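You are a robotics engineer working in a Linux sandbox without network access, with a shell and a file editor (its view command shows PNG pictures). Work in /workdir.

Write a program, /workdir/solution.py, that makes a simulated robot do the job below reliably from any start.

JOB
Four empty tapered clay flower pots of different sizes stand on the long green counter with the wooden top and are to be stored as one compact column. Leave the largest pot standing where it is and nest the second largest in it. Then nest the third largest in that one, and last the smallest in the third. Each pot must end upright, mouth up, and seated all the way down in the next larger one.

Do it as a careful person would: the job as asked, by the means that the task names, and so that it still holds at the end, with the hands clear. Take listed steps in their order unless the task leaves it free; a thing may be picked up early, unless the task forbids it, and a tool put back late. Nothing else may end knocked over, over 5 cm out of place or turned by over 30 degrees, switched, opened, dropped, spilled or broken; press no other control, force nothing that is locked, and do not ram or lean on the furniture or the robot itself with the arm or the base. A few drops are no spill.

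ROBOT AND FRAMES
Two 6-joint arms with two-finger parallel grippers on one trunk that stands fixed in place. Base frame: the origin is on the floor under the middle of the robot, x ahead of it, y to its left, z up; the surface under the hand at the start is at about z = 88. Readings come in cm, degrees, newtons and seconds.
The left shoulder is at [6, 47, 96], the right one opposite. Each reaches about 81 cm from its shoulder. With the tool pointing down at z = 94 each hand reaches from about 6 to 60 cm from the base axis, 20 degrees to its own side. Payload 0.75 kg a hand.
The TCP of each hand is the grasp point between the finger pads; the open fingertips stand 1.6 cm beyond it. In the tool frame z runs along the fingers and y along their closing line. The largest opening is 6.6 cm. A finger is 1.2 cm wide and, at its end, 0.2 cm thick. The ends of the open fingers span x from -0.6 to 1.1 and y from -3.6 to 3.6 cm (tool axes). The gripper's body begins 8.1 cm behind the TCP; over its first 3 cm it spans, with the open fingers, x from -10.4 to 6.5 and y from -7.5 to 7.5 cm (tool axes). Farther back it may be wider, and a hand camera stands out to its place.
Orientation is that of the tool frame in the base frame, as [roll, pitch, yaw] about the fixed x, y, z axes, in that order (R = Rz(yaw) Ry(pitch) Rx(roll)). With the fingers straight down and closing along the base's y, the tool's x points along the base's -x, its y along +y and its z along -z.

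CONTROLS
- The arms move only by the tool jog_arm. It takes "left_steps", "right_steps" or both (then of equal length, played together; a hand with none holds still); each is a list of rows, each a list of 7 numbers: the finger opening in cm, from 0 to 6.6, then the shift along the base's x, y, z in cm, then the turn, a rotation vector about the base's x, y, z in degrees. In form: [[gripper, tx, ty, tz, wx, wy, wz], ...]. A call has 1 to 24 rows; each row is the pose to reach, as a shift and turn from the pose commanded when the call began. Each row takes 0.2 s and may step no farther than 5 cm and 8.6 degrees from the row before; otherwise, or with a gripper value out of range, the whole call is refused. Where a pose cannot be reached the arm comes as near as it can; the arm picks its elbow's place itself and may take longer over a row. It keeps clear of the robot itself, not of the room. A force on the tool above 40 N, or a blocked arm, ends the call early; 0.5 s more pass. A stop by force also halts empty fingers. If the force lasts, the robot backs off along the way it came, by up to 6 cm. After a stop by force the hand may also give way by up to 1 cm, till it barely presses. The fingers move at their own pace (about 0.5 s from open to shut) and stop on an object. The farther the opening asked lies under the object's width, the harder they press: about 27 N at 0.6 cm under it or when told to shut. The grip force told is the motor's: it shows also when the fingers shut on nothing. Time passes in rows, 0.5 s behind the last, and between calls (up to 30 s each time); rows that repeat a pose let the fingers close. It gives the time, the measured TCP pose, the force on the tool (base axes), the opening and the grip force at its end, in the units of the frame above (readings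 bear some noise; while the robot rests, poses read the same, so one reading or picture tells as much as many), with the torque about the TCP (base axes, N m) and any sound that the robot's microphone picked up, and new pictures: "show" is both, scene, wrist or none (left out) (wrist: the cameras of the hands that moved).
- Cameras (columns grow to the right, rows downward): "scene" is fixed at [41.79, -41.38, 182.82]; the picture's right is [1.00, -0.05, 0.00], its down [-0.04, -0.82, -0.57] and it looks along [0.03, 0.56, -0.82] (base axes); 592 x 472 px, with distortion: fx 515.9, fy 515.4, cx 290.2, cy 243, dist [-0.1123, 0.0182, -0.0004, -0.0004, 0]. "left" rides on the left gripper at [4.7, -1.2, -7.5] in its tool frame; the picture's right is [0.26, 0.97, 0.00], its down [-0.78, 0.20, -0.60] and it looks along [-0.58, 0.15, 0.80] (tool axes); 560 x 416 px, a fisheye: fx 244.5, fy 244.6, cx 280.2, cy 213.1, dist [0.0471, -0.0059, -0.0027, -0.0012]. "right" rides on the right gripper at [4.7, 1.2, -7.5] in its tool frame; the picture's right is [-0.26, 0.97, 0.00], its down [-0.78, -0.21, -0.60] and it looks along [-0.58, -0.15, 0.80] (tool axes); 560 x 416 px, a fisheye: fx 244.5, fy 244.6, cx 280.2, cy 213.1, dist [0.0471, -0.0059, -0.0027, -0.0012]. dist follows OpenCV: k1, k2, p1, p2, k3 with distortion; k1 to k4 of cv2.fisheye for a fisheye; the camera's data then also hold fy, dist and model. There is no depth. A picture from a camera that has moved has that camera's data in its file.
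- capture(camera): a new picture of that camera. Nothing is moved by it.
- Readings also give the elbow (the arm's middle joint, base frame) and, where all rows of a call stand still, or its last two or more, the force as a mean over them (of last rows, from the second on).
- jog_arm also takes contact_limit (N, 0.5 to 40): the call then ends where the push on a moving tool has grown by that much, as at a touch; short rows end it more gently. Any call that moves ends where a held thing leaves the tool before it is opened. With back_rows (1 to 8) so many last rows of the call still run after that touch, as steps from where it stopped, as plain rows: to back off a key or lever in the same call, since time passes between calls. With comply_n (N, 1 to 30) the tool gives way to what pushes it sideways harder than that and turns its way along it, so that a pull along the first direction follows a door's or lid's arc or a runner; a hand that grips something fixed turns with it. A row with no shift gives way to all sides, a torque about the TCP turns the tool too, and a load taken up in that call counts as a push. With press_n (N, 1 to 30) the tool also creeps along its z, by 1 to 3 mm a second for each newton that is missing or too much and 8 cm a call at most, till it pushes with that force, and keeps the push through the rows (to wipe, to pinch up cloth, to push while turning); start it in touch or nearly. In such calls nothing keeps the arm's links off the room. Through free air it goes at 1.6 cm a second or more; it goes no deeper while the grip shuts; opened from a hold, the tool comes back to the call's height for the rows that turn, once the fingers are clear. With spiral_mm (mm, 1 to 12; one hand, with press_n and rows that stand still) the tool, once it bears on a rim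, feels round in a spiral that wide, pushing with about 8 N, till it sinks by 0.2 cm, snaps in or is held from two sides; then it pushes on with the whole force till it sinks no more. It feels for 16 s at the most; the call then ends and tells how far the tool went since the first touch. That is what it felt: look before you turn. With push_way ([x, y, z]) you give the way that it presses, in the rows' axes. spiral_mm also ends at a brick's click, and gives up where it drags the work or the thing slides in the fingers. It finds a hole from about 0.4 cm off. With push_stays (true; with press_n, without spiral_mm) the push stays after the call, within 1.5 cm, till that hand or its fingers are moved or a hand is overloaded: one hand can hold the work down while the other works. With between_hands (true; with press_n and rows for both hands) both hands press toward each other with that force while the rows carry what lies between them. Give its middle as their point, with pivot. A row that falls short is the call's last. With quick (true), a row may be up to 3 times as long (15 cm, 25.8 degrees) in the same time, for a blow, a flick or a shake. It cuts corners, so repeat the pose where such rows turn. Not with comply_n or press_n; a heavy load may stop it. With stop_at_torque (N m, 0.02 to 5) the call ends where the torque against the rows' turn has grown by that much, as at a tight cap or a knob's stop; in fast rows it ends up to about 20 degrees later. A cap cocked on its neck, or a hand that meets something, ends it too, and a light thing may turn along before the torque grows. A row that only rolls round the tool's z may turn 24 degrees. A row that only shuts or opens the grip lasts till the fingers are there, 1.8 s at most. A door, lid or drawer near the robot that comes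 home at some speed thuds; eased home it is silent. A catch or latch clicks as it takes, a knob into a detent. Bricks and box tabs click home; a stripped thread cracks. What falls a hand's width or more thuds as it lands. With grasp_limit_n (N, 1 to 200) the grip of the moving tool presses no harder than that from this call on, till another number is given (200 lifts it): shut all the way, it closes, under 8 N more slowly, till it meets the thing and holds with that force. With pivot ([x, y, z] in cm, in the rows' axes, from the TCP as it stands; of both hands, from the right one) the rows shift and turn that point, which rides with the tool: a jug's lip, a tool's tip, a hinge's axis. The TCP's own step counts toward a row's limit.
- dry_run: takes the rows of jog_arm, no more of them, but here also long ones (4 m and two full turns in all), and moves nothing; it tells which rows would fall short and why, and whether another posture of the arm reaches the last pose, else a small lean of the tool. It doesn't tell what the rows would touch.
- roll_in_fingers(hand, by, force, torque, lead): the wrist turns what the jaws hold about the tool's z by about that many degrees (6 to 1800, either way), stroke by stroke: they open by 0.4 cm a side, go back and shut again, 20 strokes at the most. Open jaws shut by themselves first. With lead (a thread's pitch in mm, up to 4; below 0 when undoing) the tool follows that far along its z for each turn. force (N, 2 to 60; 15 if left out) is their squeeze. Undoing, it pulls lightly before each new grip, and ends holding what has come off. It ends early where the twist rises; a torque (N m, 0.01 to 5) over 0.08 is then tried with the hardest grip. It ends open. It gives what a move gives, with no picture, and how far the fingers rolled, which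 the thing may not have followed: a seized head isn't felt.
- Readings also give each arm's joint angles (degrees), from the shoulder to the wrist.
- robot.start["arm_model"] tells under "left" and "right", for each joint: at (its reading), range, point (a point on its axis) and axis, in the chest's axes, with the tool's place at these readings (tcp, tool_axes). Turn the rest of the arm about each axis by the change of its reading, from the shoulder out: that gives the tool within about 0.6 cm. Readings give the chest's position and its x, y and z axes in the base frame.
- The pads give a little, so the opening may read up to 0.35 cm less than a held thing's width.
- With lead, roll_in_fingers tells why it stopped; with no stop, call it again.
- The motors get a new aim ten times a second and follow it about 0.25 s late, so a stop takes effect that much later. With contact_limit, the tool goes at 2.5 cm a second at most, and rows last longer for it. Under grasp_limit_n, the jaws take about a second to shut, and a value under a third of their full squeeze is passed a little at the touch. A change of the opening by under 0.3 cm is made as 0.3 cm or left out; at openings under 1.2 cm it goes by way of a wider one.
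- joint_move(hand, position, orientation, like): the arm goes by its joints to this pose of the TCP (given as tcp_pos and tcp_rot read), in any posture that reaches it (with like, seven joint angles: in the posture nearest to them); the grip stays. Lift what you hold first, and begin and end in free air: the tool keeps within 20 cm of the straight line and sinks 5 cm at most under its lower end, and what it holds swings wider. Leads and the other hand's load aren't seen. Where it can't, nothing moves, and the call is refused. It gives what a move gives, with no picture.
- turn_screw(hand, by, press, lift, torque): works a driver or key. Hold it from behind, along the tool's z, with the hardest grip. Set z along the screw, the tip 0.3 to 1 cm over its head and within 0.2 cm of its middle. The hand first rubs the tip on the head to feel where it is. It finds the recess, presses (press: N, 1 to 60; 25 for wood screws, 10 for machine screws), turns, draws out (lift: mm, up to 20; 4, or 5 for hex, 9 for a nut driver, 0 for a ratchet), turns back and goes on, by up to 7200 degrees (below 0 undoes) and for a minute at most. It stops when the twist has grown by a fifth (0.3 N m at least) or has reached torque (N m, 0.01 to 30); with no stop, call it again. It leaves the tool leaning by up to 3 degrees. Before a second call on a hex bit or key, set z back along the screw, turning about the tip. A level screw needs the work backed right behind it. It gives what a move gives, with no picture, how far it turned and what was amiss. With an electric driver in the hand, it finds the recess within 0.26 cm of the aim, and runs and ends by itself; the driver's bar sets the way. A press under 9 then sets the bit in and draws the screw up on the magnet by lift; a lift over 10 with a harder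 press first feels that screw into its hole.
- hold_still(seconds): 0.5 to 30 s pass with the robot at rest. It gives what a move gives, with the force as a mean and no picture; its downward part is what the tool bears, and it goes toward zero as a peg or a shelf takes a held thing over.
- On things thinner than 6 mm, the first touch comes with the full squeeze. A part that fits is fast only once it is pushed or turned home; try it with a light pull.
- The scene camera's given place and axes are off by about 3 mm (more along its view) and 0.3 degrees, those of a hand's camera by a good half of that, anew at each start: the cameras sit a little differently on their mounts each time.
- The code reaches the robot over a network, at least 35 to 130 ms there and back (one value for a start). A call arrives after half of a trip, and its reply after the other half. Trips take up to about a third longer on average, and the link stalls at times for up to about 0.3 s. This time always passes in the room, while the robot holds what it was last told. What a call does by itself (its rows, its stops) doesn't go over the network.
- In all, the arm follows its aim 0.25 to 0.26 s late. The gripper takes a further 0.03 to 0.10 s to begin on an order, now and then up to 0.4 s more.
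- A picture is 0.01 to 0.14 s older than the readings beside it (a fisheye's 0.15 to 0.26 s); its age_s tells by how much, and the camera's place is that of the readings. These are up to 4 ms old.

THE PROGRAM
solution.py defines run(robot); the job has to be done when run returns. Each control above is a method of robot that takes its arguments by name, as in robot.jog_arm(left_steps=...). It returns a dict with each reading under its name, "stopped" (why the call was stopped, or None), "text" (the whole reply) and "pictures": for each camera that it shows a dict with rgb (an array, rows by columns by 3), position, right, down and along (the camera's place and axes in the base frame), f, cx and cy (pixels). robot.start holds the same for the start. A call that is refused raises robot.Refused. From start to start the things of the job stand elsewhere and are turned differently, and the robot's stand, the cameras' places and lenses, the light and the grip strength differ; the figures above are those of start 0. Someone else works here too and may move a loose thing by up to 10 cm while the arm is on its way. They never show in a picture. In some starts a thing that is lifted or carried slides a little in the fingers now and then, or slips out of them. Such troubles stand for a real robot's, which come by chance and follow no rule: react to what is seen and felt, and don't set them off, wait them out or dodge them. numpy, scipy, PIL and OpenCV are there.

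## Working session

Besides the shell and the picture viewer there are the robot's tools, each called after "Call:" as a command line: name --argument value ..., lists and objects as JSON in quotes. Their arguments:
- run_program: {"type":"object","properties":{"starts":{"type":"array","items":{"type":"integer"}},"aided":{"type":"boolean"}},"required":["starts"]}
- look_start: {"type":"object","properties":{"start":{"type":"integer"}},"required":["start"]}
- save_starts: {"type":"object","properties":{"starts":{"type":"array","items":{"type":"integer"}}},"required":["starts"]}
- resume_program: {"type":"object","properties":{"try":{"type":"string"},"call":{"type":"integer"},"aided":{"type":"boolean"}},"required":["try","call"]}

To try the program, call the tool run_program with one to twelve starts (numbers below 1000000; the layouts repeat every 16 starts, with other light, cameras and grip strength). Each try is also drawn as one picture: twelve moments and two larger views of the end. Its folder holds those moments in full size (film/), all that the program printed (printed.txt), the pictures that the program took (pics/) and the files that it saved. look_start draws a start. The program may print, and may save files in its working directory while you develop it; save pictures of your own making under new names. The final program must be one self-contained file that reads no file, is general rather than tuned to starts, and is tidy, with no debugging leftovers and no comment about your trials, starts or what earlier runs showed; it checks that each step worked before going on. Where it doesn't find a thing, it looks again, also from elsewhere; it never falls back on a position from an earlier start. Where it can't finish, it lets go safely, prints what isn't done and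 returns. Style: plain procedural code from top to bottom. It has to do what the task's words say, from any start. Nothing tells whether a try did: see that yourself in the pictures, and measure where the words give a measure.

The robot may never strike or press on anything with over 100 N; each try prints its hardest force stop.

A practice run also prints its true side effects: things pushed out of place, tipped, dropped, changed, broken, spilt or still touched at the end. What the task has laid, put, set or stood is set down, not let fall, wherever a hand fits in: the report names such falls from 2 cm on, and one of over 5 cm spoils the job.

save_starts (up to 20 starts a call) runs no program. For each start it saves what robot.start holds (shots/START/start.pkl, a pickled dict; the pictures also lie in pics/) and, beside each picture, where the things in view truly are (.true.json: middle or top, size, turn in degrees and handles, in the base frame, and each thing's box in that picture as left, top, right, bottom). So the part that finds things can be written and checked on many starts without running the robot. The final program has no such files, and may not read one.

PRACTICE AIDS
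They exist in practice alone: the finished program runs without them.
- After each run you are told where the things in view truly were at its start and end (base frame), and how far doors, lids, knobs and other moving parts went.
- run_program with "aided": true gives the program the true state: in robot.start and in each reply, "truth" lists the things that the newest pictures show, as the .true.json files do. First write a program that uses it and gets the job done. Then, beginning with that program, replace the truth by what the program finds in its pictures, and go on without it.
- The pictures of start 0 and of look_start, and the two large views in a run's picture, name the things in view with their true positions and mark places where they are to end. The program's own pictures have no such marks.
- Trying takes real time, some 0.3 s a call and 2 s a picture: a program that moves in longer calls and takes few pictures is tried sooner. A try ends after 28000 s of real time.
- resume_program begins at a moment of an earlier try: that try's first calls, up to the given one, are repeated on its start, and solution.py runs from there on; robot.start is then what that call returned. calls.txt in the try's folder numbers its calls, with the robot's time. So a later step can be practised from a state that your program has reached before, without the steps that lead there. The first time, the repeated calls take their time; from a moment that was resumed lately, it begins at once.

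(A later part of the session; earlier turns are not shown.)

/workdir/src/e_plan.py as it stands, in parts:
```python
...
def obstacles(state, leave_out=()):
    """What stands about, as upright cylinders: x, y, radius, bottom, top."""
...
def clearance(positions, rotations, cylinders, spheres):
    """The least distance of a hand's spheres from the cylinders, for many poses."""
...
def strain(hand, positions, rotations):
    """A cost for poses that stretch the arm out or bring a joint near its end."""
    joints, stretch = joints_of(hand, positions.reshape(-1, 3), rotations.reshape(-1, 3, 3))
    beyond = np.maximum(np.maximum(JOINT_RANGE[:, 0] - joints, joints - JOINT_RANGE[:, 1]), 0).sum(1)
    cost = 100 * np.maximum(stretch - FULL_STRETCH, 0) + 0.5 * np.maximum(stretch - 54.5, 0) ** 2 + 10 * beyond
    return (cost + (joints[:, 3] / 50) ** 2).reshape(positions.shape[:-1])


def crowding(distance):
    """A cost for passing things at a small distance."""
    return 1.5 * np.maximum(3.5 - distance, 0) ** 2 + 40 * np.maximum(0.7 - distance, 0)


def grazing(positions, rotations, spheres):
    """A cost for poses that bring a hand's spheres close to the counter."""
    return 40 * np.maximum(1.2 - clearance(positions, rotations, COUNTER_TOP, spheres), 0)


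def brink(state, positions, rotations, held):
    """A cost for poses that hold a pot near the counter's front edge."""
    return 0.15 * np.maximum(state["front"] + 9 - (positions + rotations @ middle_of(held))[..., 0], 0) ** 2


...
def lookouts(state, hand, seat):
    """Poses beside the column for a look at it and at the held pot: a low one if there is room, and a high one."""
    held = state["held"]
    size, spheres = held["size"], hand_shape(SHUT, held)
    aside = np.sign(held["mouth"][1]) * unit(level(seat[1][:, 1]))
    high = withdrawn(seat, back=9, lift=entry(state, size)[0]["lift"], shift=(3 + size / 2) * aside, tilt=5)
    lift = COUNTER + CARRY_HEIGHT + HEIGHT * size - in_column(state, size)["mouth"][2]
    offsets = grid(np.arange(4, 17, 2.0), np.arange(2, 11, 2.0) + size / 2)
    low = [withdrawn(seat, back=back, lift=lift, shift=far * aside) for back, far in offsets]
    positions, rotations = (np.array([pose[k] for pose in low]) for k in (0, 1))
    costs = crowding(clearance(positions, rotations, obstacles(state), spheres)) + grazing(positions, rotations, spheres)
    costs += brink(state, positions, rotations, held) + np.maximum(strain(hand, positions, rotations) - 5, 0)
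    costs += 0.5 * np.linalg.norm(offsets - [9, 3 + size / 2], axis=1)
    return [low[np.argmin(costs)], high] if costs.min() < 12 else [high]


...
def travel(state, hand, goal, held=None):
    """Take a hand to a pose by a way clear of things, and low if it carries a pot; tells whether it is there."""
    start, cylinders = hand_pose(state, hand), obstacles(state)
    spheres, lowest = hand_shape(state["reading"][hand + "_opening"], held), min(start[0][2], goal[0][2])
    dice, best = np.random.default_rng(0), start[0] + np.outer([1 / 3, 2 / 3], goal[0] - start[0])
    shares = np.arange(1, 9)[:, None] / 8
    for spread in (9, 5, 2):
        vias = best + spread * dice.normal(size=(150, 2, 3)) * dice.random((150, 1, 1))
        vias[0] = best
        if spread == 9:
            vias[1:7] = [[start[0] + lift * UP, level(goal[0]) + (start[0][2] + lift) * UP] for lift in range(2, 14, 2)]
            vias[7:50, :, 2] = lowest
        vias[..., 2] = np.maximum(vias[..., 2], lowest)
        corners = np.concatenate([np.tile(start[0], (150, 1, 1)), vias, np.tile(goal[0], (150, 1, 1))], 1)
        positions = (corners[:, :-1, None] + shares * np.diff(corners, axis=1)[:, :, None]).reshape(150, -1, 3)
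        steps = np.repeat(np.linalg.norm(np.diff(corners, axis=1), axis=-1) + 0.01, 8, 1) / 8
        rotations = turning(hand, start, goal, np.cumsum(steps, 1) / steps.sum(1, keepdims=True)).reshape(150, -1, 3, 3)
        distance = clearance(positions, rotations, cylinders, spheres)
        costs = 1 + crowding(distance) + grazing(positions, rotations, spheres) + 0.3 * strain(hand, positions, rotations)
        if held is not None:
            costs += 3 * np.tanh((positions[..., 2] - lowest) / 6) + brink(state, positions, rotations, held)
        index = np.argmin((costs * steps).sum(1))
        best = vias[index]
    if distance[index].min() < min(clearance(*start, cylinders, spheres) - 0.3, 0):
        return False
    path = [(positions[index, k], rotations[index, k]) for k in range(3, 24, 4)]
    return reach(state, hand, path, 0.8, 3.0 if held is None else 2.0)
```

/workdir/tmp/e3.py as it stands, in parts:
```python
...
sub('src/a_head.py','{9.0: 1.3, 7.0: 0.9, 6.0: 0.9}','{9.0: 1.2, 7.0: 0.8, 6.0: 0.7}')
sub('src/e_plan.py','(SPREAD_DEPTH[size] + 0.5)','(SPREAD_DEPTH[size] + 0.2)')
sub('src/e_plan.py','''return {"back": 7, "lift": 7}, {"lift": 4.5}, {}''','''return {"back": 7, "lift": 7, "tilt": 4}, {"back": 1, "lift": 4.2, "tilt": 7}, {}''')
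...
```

```bash
cd /workdir && cat src/f_steps.py
```

```text
# ---------------------------------------------------------------- looking

def park(state, hand):
    """Take a hand out of the way, if it is not there yet."""
    if gap(read_pose(state, hand)[0], PARKING[hand]) > 5:
        travel(state, hand, (PARKING[hand], tilted(np.eye(3)[0], 15)))


def look_from(state, hand, position, heading, tilt):
    """A picture of the hand's camera from a pose, with the other hand parked and the fingers wide apart."""
    park(state, HANDS[hand == "left"])
    set_fingers(state, hand, WIDE)
    travel(state, hand, (np.array(position, float), tilted(unit(np.array(heading, float)), tilt)))
    return hand_view(state, hand)


def survey_fixtures(state):
    """Find the wall mill and its glass, near which a pot may stand."""
    position, best = [46, -25, 116], 0.33
    for _ in range(3):
        view = look_from(state, "right", position, [1, 0, 0], 65)
        mill, score = find_mill(view)
        if score > best:
            glass, glass_score = find_glass(view, mill)
            beneath = [*glass[:2], 4, 0, 97] if glass_score > 0.3 else [*mill[:2], 7, 0, 97]
            best, state["fixtures"] = score, np.vstack([MILL + [*mill[:2], 0, 0, 0], beneath])
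        if best > 0.5:
            return
        position = [np.clip(mill[0] - 29, 40, 50), np.clip(mill[1] - 3, -45, -12), 116]


def note_pots(state, view):
    """Note the pots on the counter that a picture shows; those that have stayed at their places keep their measures."""
    known = state["pots"]
    found = find_pots(view, [size for size in SIZES if size == LARGEST or size not in state["rims"]], known)
    for size, pot in known.items():
        if size in found and np.linalg.norm(pot["mouth"] - found[size]["mouth"]) < 3:
            found[size] = pot
    state["pots"] = found


def note_moves(state, held):
    """Note the new place of any pot, but for the held one, that the scene camera clearly shows elsewhere."""
    known = {size: dict(pot, score=np.inf if size == held else 1.0) for size, pot in state["pots"].items()}
    for size, pot in find_pots(scene_view(state), [size for size in known if size != held], known).items():
        if gap(middle_of(pot), middle_of(known[size])) > 2.5:
            state["pots"][size] = pot


def search(state, sizes):
    """Look for pots with the scene camera, then with the arms out of its way, then with the hands' cameras."""
    stations = [("scene",), ("parked",),
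                ("right", [30, -25, 118], [1, 0.4, 0], 10), ("left", [30, 15, 118], [1, -0.5, 0], 10),
                ("right", [42, -28, 114], [1, 0, 0], 20), ("right", [24, -10, 118], [1, 1, 0], 0),
                ("left", [48, 8, 116], [1, -0.8, 0], 35), ("right", [48, -12, 116], [1, 0.8, 0], 35)]
    for station in stations:
        if all(size in state["pots"] for size in sizes):
            break
        if station[0] == "parked":
            for hand in HANDS:
                park(state, hand)
        note_pots(state, look_from(state, *station) if station[0] in HANDS else scene_view(state))
    return all(size in state["pots"] for size in sizes)


def sight(state, hand, view, size, doubt, in_front=()):
    """Measure a pot on the counter in a hand's picture; tells whether it is there.

    An upright pot also shows by how much the hand leans from its readings.
    """
    pot = state["pots"][size]
    lean, limit = (3 + doubt, 3 + 2.5 * doubt) if is_upright(pot) else (2 + 4 * doubt, 9 + 4 * doubt)
    fit = refit(view, pot, (doubt, min(0.4 * doubt if in_front else doubt, 1.5)), lean, open_to(view, in_front))
    if fit["match"] < 0.55 or fit["support"] < 18 or angle(fit["axis"], pot["axis"]) > limit:
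        return False
    if not is_upright(pot):
        state["pots"][size] = make_pot(size, fit["mouth"], fit["axis"])
        return True
    trust = np.clip(fit["support"] / 100, 0, 0.8)
    position, rotation = read_pose(state, hand)
    correction = align(fit["axis"], trust * UP + (1 - trust) * fit["axis"])
    state["lean"][hand] = rotation.T @ correction @ rotation @ state["lean"][hand]
    mouth = position + correction @ (fit["mouth"] - position)
    if in_front and doubt < 2:
        mouth[2] = (mouth[2] + 2 * pot["mouth"][2]) / 3
    state["pots"][size] = make_pot(size, mouth)
    return True


def follow(state, hand, view):
    """Measure how the pot sits in the fingers now; tells whether they still hold it."""
    if state["reading"][hand + "_opening"] < EMPTY:
        let_go(state, hand)
        return False
    pose = hand_pose(state, hand)
    expected = carried(state["held"], pose)
    mask = open_against(view, expected, state["pots"][LARGEST])
    over_column = gap(expected["mouth"], state["pots"][LARGEST]["mouth"]) < 4
    if over_column and fit_pot(view, expected, expected, (0.01, 0.01, 0.1), mask, (4,))["match"] > 0.45:
        return True
    for doubt, lean in ((0.4, 3),) if over_column else ((0.5, 6), (1.5, 16), (3.0, 35)):
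        fit = refit(view, expected, (doubt, doubt), lean, mask)
        if fit["match"] > (0.75 if over_column else 0.6):
            state["held"] = in_tool(fit, pose)
            break
    return True


def look_into_column(state, hand, size):
    """How far a pot's rim lies above the next larger one in the column; None if it is not seen there."""
    park(state, HANDS[hand == "left"])
    set_fingers(state, hand, READY)
    for back in (0, 3, -2):
        mouth = state["pots"][LARGEST]["mouth"]
        headings = turn(np.outer(span(30, 15), UP)) @ unit(level(mouth - SHOULDER[hand]))
        rotations = np.array([tilted(heading, tilt) for tilt in range(15, 61, 5) for heading in headings])
        positions = mouth - rotations @ [3, 0, 9 + back]
        costs = awkwardness(hand, READY, (positions, rotations), [{}], obstacles(state, [LARGEST]))
        best = np.argmin(costs + 10 * rotations[:, 2, 2])
        travel(state, hand, (positions[best], rotations[best]))
        view = hand_view(state, hand)
        mask = open_to(view)
        outline = refit(view, state["pots"][LARGEST], (2.0, 1.0), 4, mask)
        column = fit_pot(view, outline, outline, (0.5, 0.5, 0.7), mask, (3, 2, 2, 2), True)
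        rise, score = find_rim(view, mask, column, state["rims"], size)
        sight(state, hand, view, LARGEST, 2.0)
        if outline["match"] > 0.55 and score > 0.43:
            return rise
    return None


# ---------------------------------------------------------------- the steps

def close_in(state, hand, size, pose_at, stations):
    """Bring the open fingers to a pot, with a look before each move; tells whether they are there.

    A pot that is not where it was thought to be is noted at its true place, or else forgotten.
    """
    planned = state["pots"][size]
    if not travel(state, hand, withdrawn(pose_at(), **stations[0])):
        return False
    for station, doubt in zip(stations[1:], (3.5, 1.4)):
        view = hand_view(state, hand)
        if not sight(state, hand, view, size, doubt):
            del state["pots"][size]
            note_pots(state, view)
            return False
        seen = state["pots"][size]
        if gap(seen["mouth"], planned["mouth"]) > 3.5 or angle(seen["axis"], planned["axis"]) > 15:
            return False
        if not reach(state, hand, [withdrawn(pose_at(), **station)], step=1.2):
            return False
    return True


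def adjust(state, hand, size, pose_at, doubt):
    """Look and correct until the hand is at its pose on a pot; tells whether it is."""
    for tries_left in range(3, -1, -1):
        if not sight(state, hand, hand_view(state, hand), size, doubt):
            return False
        (position, rotation), goal, doubt = hand_pose(state, hand), pose_at(), 0.7
        miss = goal[0] - position
        deep = abs(miss @ state["pots"][size]["axis"])
        if not tries_left or deep < 0.15 and np.linalg.norm(miss) < 0.35 and angle(rotation[:, 1], goal[1][:, 1]) < 4:
            break
        if not reach(state, hand, [goal], 0.15, 1.0):
            return False
    return np.linalg.norm(miss) < 0.7


def back_off(state, hand, stations):
    """Withdraw a hand through some stations, counted from where it is."""
    reach(state, hand, [withdrawn(hand_pose(state, hand), **station) for station in stations], 1.0, 1.0)


def pinch(state, move, on_flat, force):
    """Shut the fingers on a pot, if asked on a flat of its collar; tells whether they hold it.

    A pinch near a flat turns the pot square to the pads. On a corner it does not, so the hand then moves round the pot.
    """
    hand, held, heading = move["hand"], move["held"], move["pick_heading"]
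    size, state["origin"] = held["size"], None
    stations = approach(state["pots"][size], move["opening"])
    park(state, HANDS[hand == "left"])
    set_fingers(state, hand, move["opening"])

    def pose_at(aside=0):
        return holding(held, state["pots"][size], turn(np.multiply.outer(aside, UP)) @ heading)

    if close_in(state, hand, size, pose_at, stations):
        asides = span(24, 2)
        costs = awkwardness(hand, move["opening"], pose_at(asides), [{}], obstacles(state, [size]))
        aside, doubt, misfit = 0, 0.7, 0
        for leeway in 0.015 * np.arange(8 if on_flat else 2):
            if not adjust(state, hand, size, lambda: pose_at(aside), doubt):
                break
            state["origin"] = state["origin"] or state["pots"][size]
            width = set_fingers(state, hand, SHUT, force)
            if EMPTY < width < (FLAT + leeway if on_flat else 1.4 if move["opening"] == READY else WIDE):
                return True
            set_fingers(state, hand, move["opening"])
            if width > EMPTY:
                apart = np.abs((asides - aside + FLAT_TO_FLAT / 2) % FLAT_TO_FLAT - FLAT_TO_FLAT / 2)
                misfit = 0.4 * misfit + (apart - min((width - 0.4 - leeway) / 0.018, 19)) ** 2
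                aside, doubt = asides[np.argmin(misfit + costs)], 1.4
        del state["pots"][size]
    state["failed"].append(move)
    back_off(state, hand, [stations[1], dict(stations[1], lift=4.5)])
    return False


def let_go(state, hand):
    """Loosen the fingers and draw them up from the pot."""
    set_fingers(state, hand, float(np.clip(state["reading"][hand + "_opening"] + 0.9, LOOSE, WIDE)))
    state["held"] = None
    back_off(state, hand, [{"lift": 2}, {"back": 0.5, "lift": 4.5, "tilt": 4}])


def feel_flat(state):
    """Feel which way the flats of the largest pot run, and leave it at its place."""
    for _ in range(3):
        if not search(state, [LARGEST]):
            return
        move = plan_pinch(state, grips(state["pots"][LARGEST], state["pots"][LARGEST]), 0.35)
        if pinch(state, move, True, LIGHTLY):
            hand = move["hand"]
            set_fingers(state, hand, SHUT)
            seen = sight(state, hand, hand_view(state, hand), LARGEST, 1.4)
            back = level(state["origin"]["mouth"] - state["pots"][LARGEST]["mouth"])
            if seen and np.linalg.norm(back) > 0.8:
                drive(state, hand, [shifted(hand_pose(state, hand), back)], 0.4, free=False)
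                sight(state, hand, hand_view(state, hand), LARGEST, 1.4)
            state["flat"] = unit(np.cross(hand_pose(state, hand)[1][:, 1], UP))
            let_go(state, hand)
            return


def pick(state, move):
    """Take a pot and lift it; tells whether the hand holds it."""
    hand, size = move["hand"], move["held"]["size"]
    if not pinch(state, move, move["nesting"], FIRMLY):
        return False
    note_moves(state, size)
    state["held"] = in_tool(state["pots"].pop(size), hand_pose(state, hand))
    reach(state, hand, [shifted(hand_pose(state, hand), CARRY_HEIGHT * UP)], 0.8, 0.8)
    return follow(state, hand, hand_view(state, hand))


def carry(state, hand, goal):
    """Take the held pot to a pose, going on once more after a stop; tells whether it got there."""
    for _ in range(2):
        arrived = travel(state, hand, goal, state["held"])
        if arrived or state["reading"][hand + "_opening"] < EMPTY:
            break
    return arrived


def set_down(state, hand, goal, heading):
    """Put the held pot on the counter at the goal, or where the hand is if it does not get there."""
    arrived = carry(state, hand, shifted(holding(state["held"], goal, heading), CARRY_HEIGHT * UP))
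    if not follow(state, hand, hand_view(state, hand)):
        return
    if not arrived:
        pot = carried(state["held"], hand_pose(state, hand))
        goal = resting(pot["size"], middle_of(pot), pot["axis"])
        heading = np.cross(hand_pose(state, hand)[1][:, 1], pot["axis"])
    pose = holding(state["held"], goal, heading)
    reach(state, hand, [shifted(pose, 0.8 * UP)], 0.4, 1.0)
    drive(state, hand, [shifted(pose, -0.5 * UP)], 0.4, free=False)
    pot = carried(state["held"], hand_pose(state, hand))
    state["pots"][pot["size"]] = resting(pot["size"], middle_of(pot), goal["axis"])
    let_go(state, hand)


def lower_into_column(state, move):
    """Lower the held pot into the column as far as the fingers go and let it go; tells whether it got there."""
    hand, size, heading = move["hand"], state["held"]["size"], move["put_heading"]
    stations = entry(state, size)

    def seat():
        return holding(state["held"], in_column(state, size), heading)

    def check(doubt):
        view = hand_view(state, hand)
        if not follow(state, hand, view):
            return False
        return sight(state, hand, view, LARGEST, doubt, [carried(state["held"], hand_pose(state, hand))])

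    for lookout in lookouts(state, hand, seat()):
        carry(state, hand, lookout)
        seen = check(3.5)
        if state["held"] is None:
            return False
        arrived = carry(state, hand, withdrawn(seat(), **stations[0]))
        seen = check(1.4 if seen else 1.8) or seen
        if state["held"] is None:
            return True
        if arrived and seen:
            break
    else:
        return False
    for before, station, doubt in zip(stations, stations[1:], (1.4, 0.8)):
        reach(state, hand, [withdrawn(seat(), **before), withdrawn(seat(), **station)], 0.3, 1.0)
        check(doubt)
        if state["held"] is None:
            return True
    drive(state, hand, [shifted(seat(), finger_room(state, seat()) * UP)], 0.4, free=False)
    let_go(state, hand)
    return True


def twist(state, size, rim):
    """Spread the fingers in a pot that has caught in the column, ease it up and turn it a little; gives the hand."""
    move = plan_pinch(state, [(tilt, by_inside(size, rim, tilt), LOOSE) for tilt in range(12, 61, 3)], 2)
    hand, stations = move["hand"], approach(state["pots"][LARGEST], LOOSE)
    park(state, HANDS[hand == "left"])
    set_fingers(state, hand, LOOSE)

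    def pose_at(aside=-TWIST / 2):
        return holding(move["held"], state["pots"][LARGEST], turn(aside * UP) @ move["pick_heading"])

    if close_in(state, hand, LARGEST, pose_at, stations):
        set_fingers(state, hand, WIDE, GENTLY)
        drive(state, hand, [shifted(pose_at(aside), 0.9 * UP) for aside in np.linspace(-TWIST / 2, TWIST / 2, 7)], 0.4)
        set_fingers(state, hand, LOOSE)
    back_off(state, hand, stations[1:2])
    return hand


def settle(state, size, hand=None):
    """Twist a pot in the column until it shows all the way down; tells whether it does. None if it is not there."""
    outer = state["rims"][SIZES[SIZES.index(size) - 1]]
    for tries_left in range(5, -1, -1):
        rise = look_into_column(state, hand or placer(state), size) if search(state, [LARGEST]) else None
        if rise is None:
            return None
        if rise < 0.55 * SEATED[size] + 0.45 * CAUGHT[size]:
            state["rims"][size] = outer + SEATED[size]
            return True
        if tries_left:
            hand = twist(state, size, outer + rise)
    return False


def nest(state, size):
    """Bring one pot into the column, trying anew after whatever goes wrong; tells whether it is seated."""
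    for _ in range(12):
        if not search(state, [LARGEST, size]):
            return settle(state, size)
        move = plan_move(state, size)
        if move is None:
            return False
        if not pick(state, move):
            continue
        if not move["nesting"]:
            set_down(state, move["hand"], move["goal"], move["put_heading"])
            continue
        seated = settle(state, size, move["hand"]) if lower_into_column(state, move) else None
        if seated is not None:
            return seated
        if state["held"]:
            set_down(state, move["hand"], resting(size, state["origin"]["mouth"]), move["pick_heading"])
            del state["pots"][LARGEST]
    return False


def run(robot):
    state = {
        "robot": robot,
        "reading": robot.start,
        "pots": {},                                       # the pots on the counter, by size
        "fixtures": np.zeros((0, 5)),                     # what else the hands keep clear of
        "front": None,                                    # the x of the counter's front edge
        "rims": {LARGEST: 0.0},                           # the rims in the column, as heights above the largest one
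        "flat": None,                                     # a direction along a flat of the largest pot
        "held": None,                                     # the pot in the fingers, in the tool's frame
        "origin": None,                                   # where the pot that was pinched last stood
        "failed": [],                                     # the moves whose grip has failed
        "aim": {},                                        # where a hand was sent that something holds back
        "play": {hand: (-PLAY, PLAY) for hand in HANDS},
        "lean": {hand: np.eye(3) for hand in HANDS},
        "opening": {hand: WIDE for hand in HANDS},
    }
    search(state, SIZES)
    state["front"] = find_front(scene_view(state))
    survey_fixtures(state)
    feel_flat(state)
    for index, size in enumerate(SIZES[1:], 1):
        if not nest(state, size):
            for rest in SIZES[index:]:
                print(f"Not done: the pot of {rest:.0f} cm is not seated in the column.")
            break
    for hand in HANDS:
        park(state, hand)
```

```bash
cd /workdir && python - <<'E'
import sys
sys.path.insert(0,'dev')
s=open('src/e_plan.py').read()
a='''    costs = crowding(clearance(positions, rotations, obstacles(state), spheres)) + grazing(positions, rotations, spheres)
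    costs += brink(state, positions, rotations, held) + np.maximum(strain(hand, positions, rotations) - 5, 0)
    costs += 0.5 * np.linalg.norm(offsets - [9, 3 + size / 2], axis=1)
'''
b='''    costs = crowding(clearance(positions, rotations, obstacles(state), spheres))
    costs += grazing(positions, rotations, spheres) + brink(state, positions, rotations, held)
    costs += np.maximum(strain(hand, positions, rotations) - 5, 0)
    costs += 0.5 * np.linalg.norm(offsets - [9, 3 + size / 2], axis=1)
'''
assert a in s
s=s.replace(a,b)
a='''        costs = 1 + crowding(distance) + grazing(positions, rotations, spheres) + 0.3 * strain(hand, positions, rotations)
'''
b='''        costs = 1 + crowding(distance) + grazing(positions, rotations, spheres)
        costs += 0.3 * strain(hand, positions, rotations)
'''
assert a in s
s=s.replace(a,b)
open('src/e_plan.py','w').write(s)
E
cp -r src tmp/src_v10; python build.py; cp solution.py tmp/final_v10.py; awk 'length>120{print FILENAME": "FNR": "length}' solution.py; wc -l solution.py; python -m pyflakes solution.py 2>&1 | head; python -c "import solution"
```

```text
1349 lines
1349 solution.py
python3.13: No module named pyflakes
```

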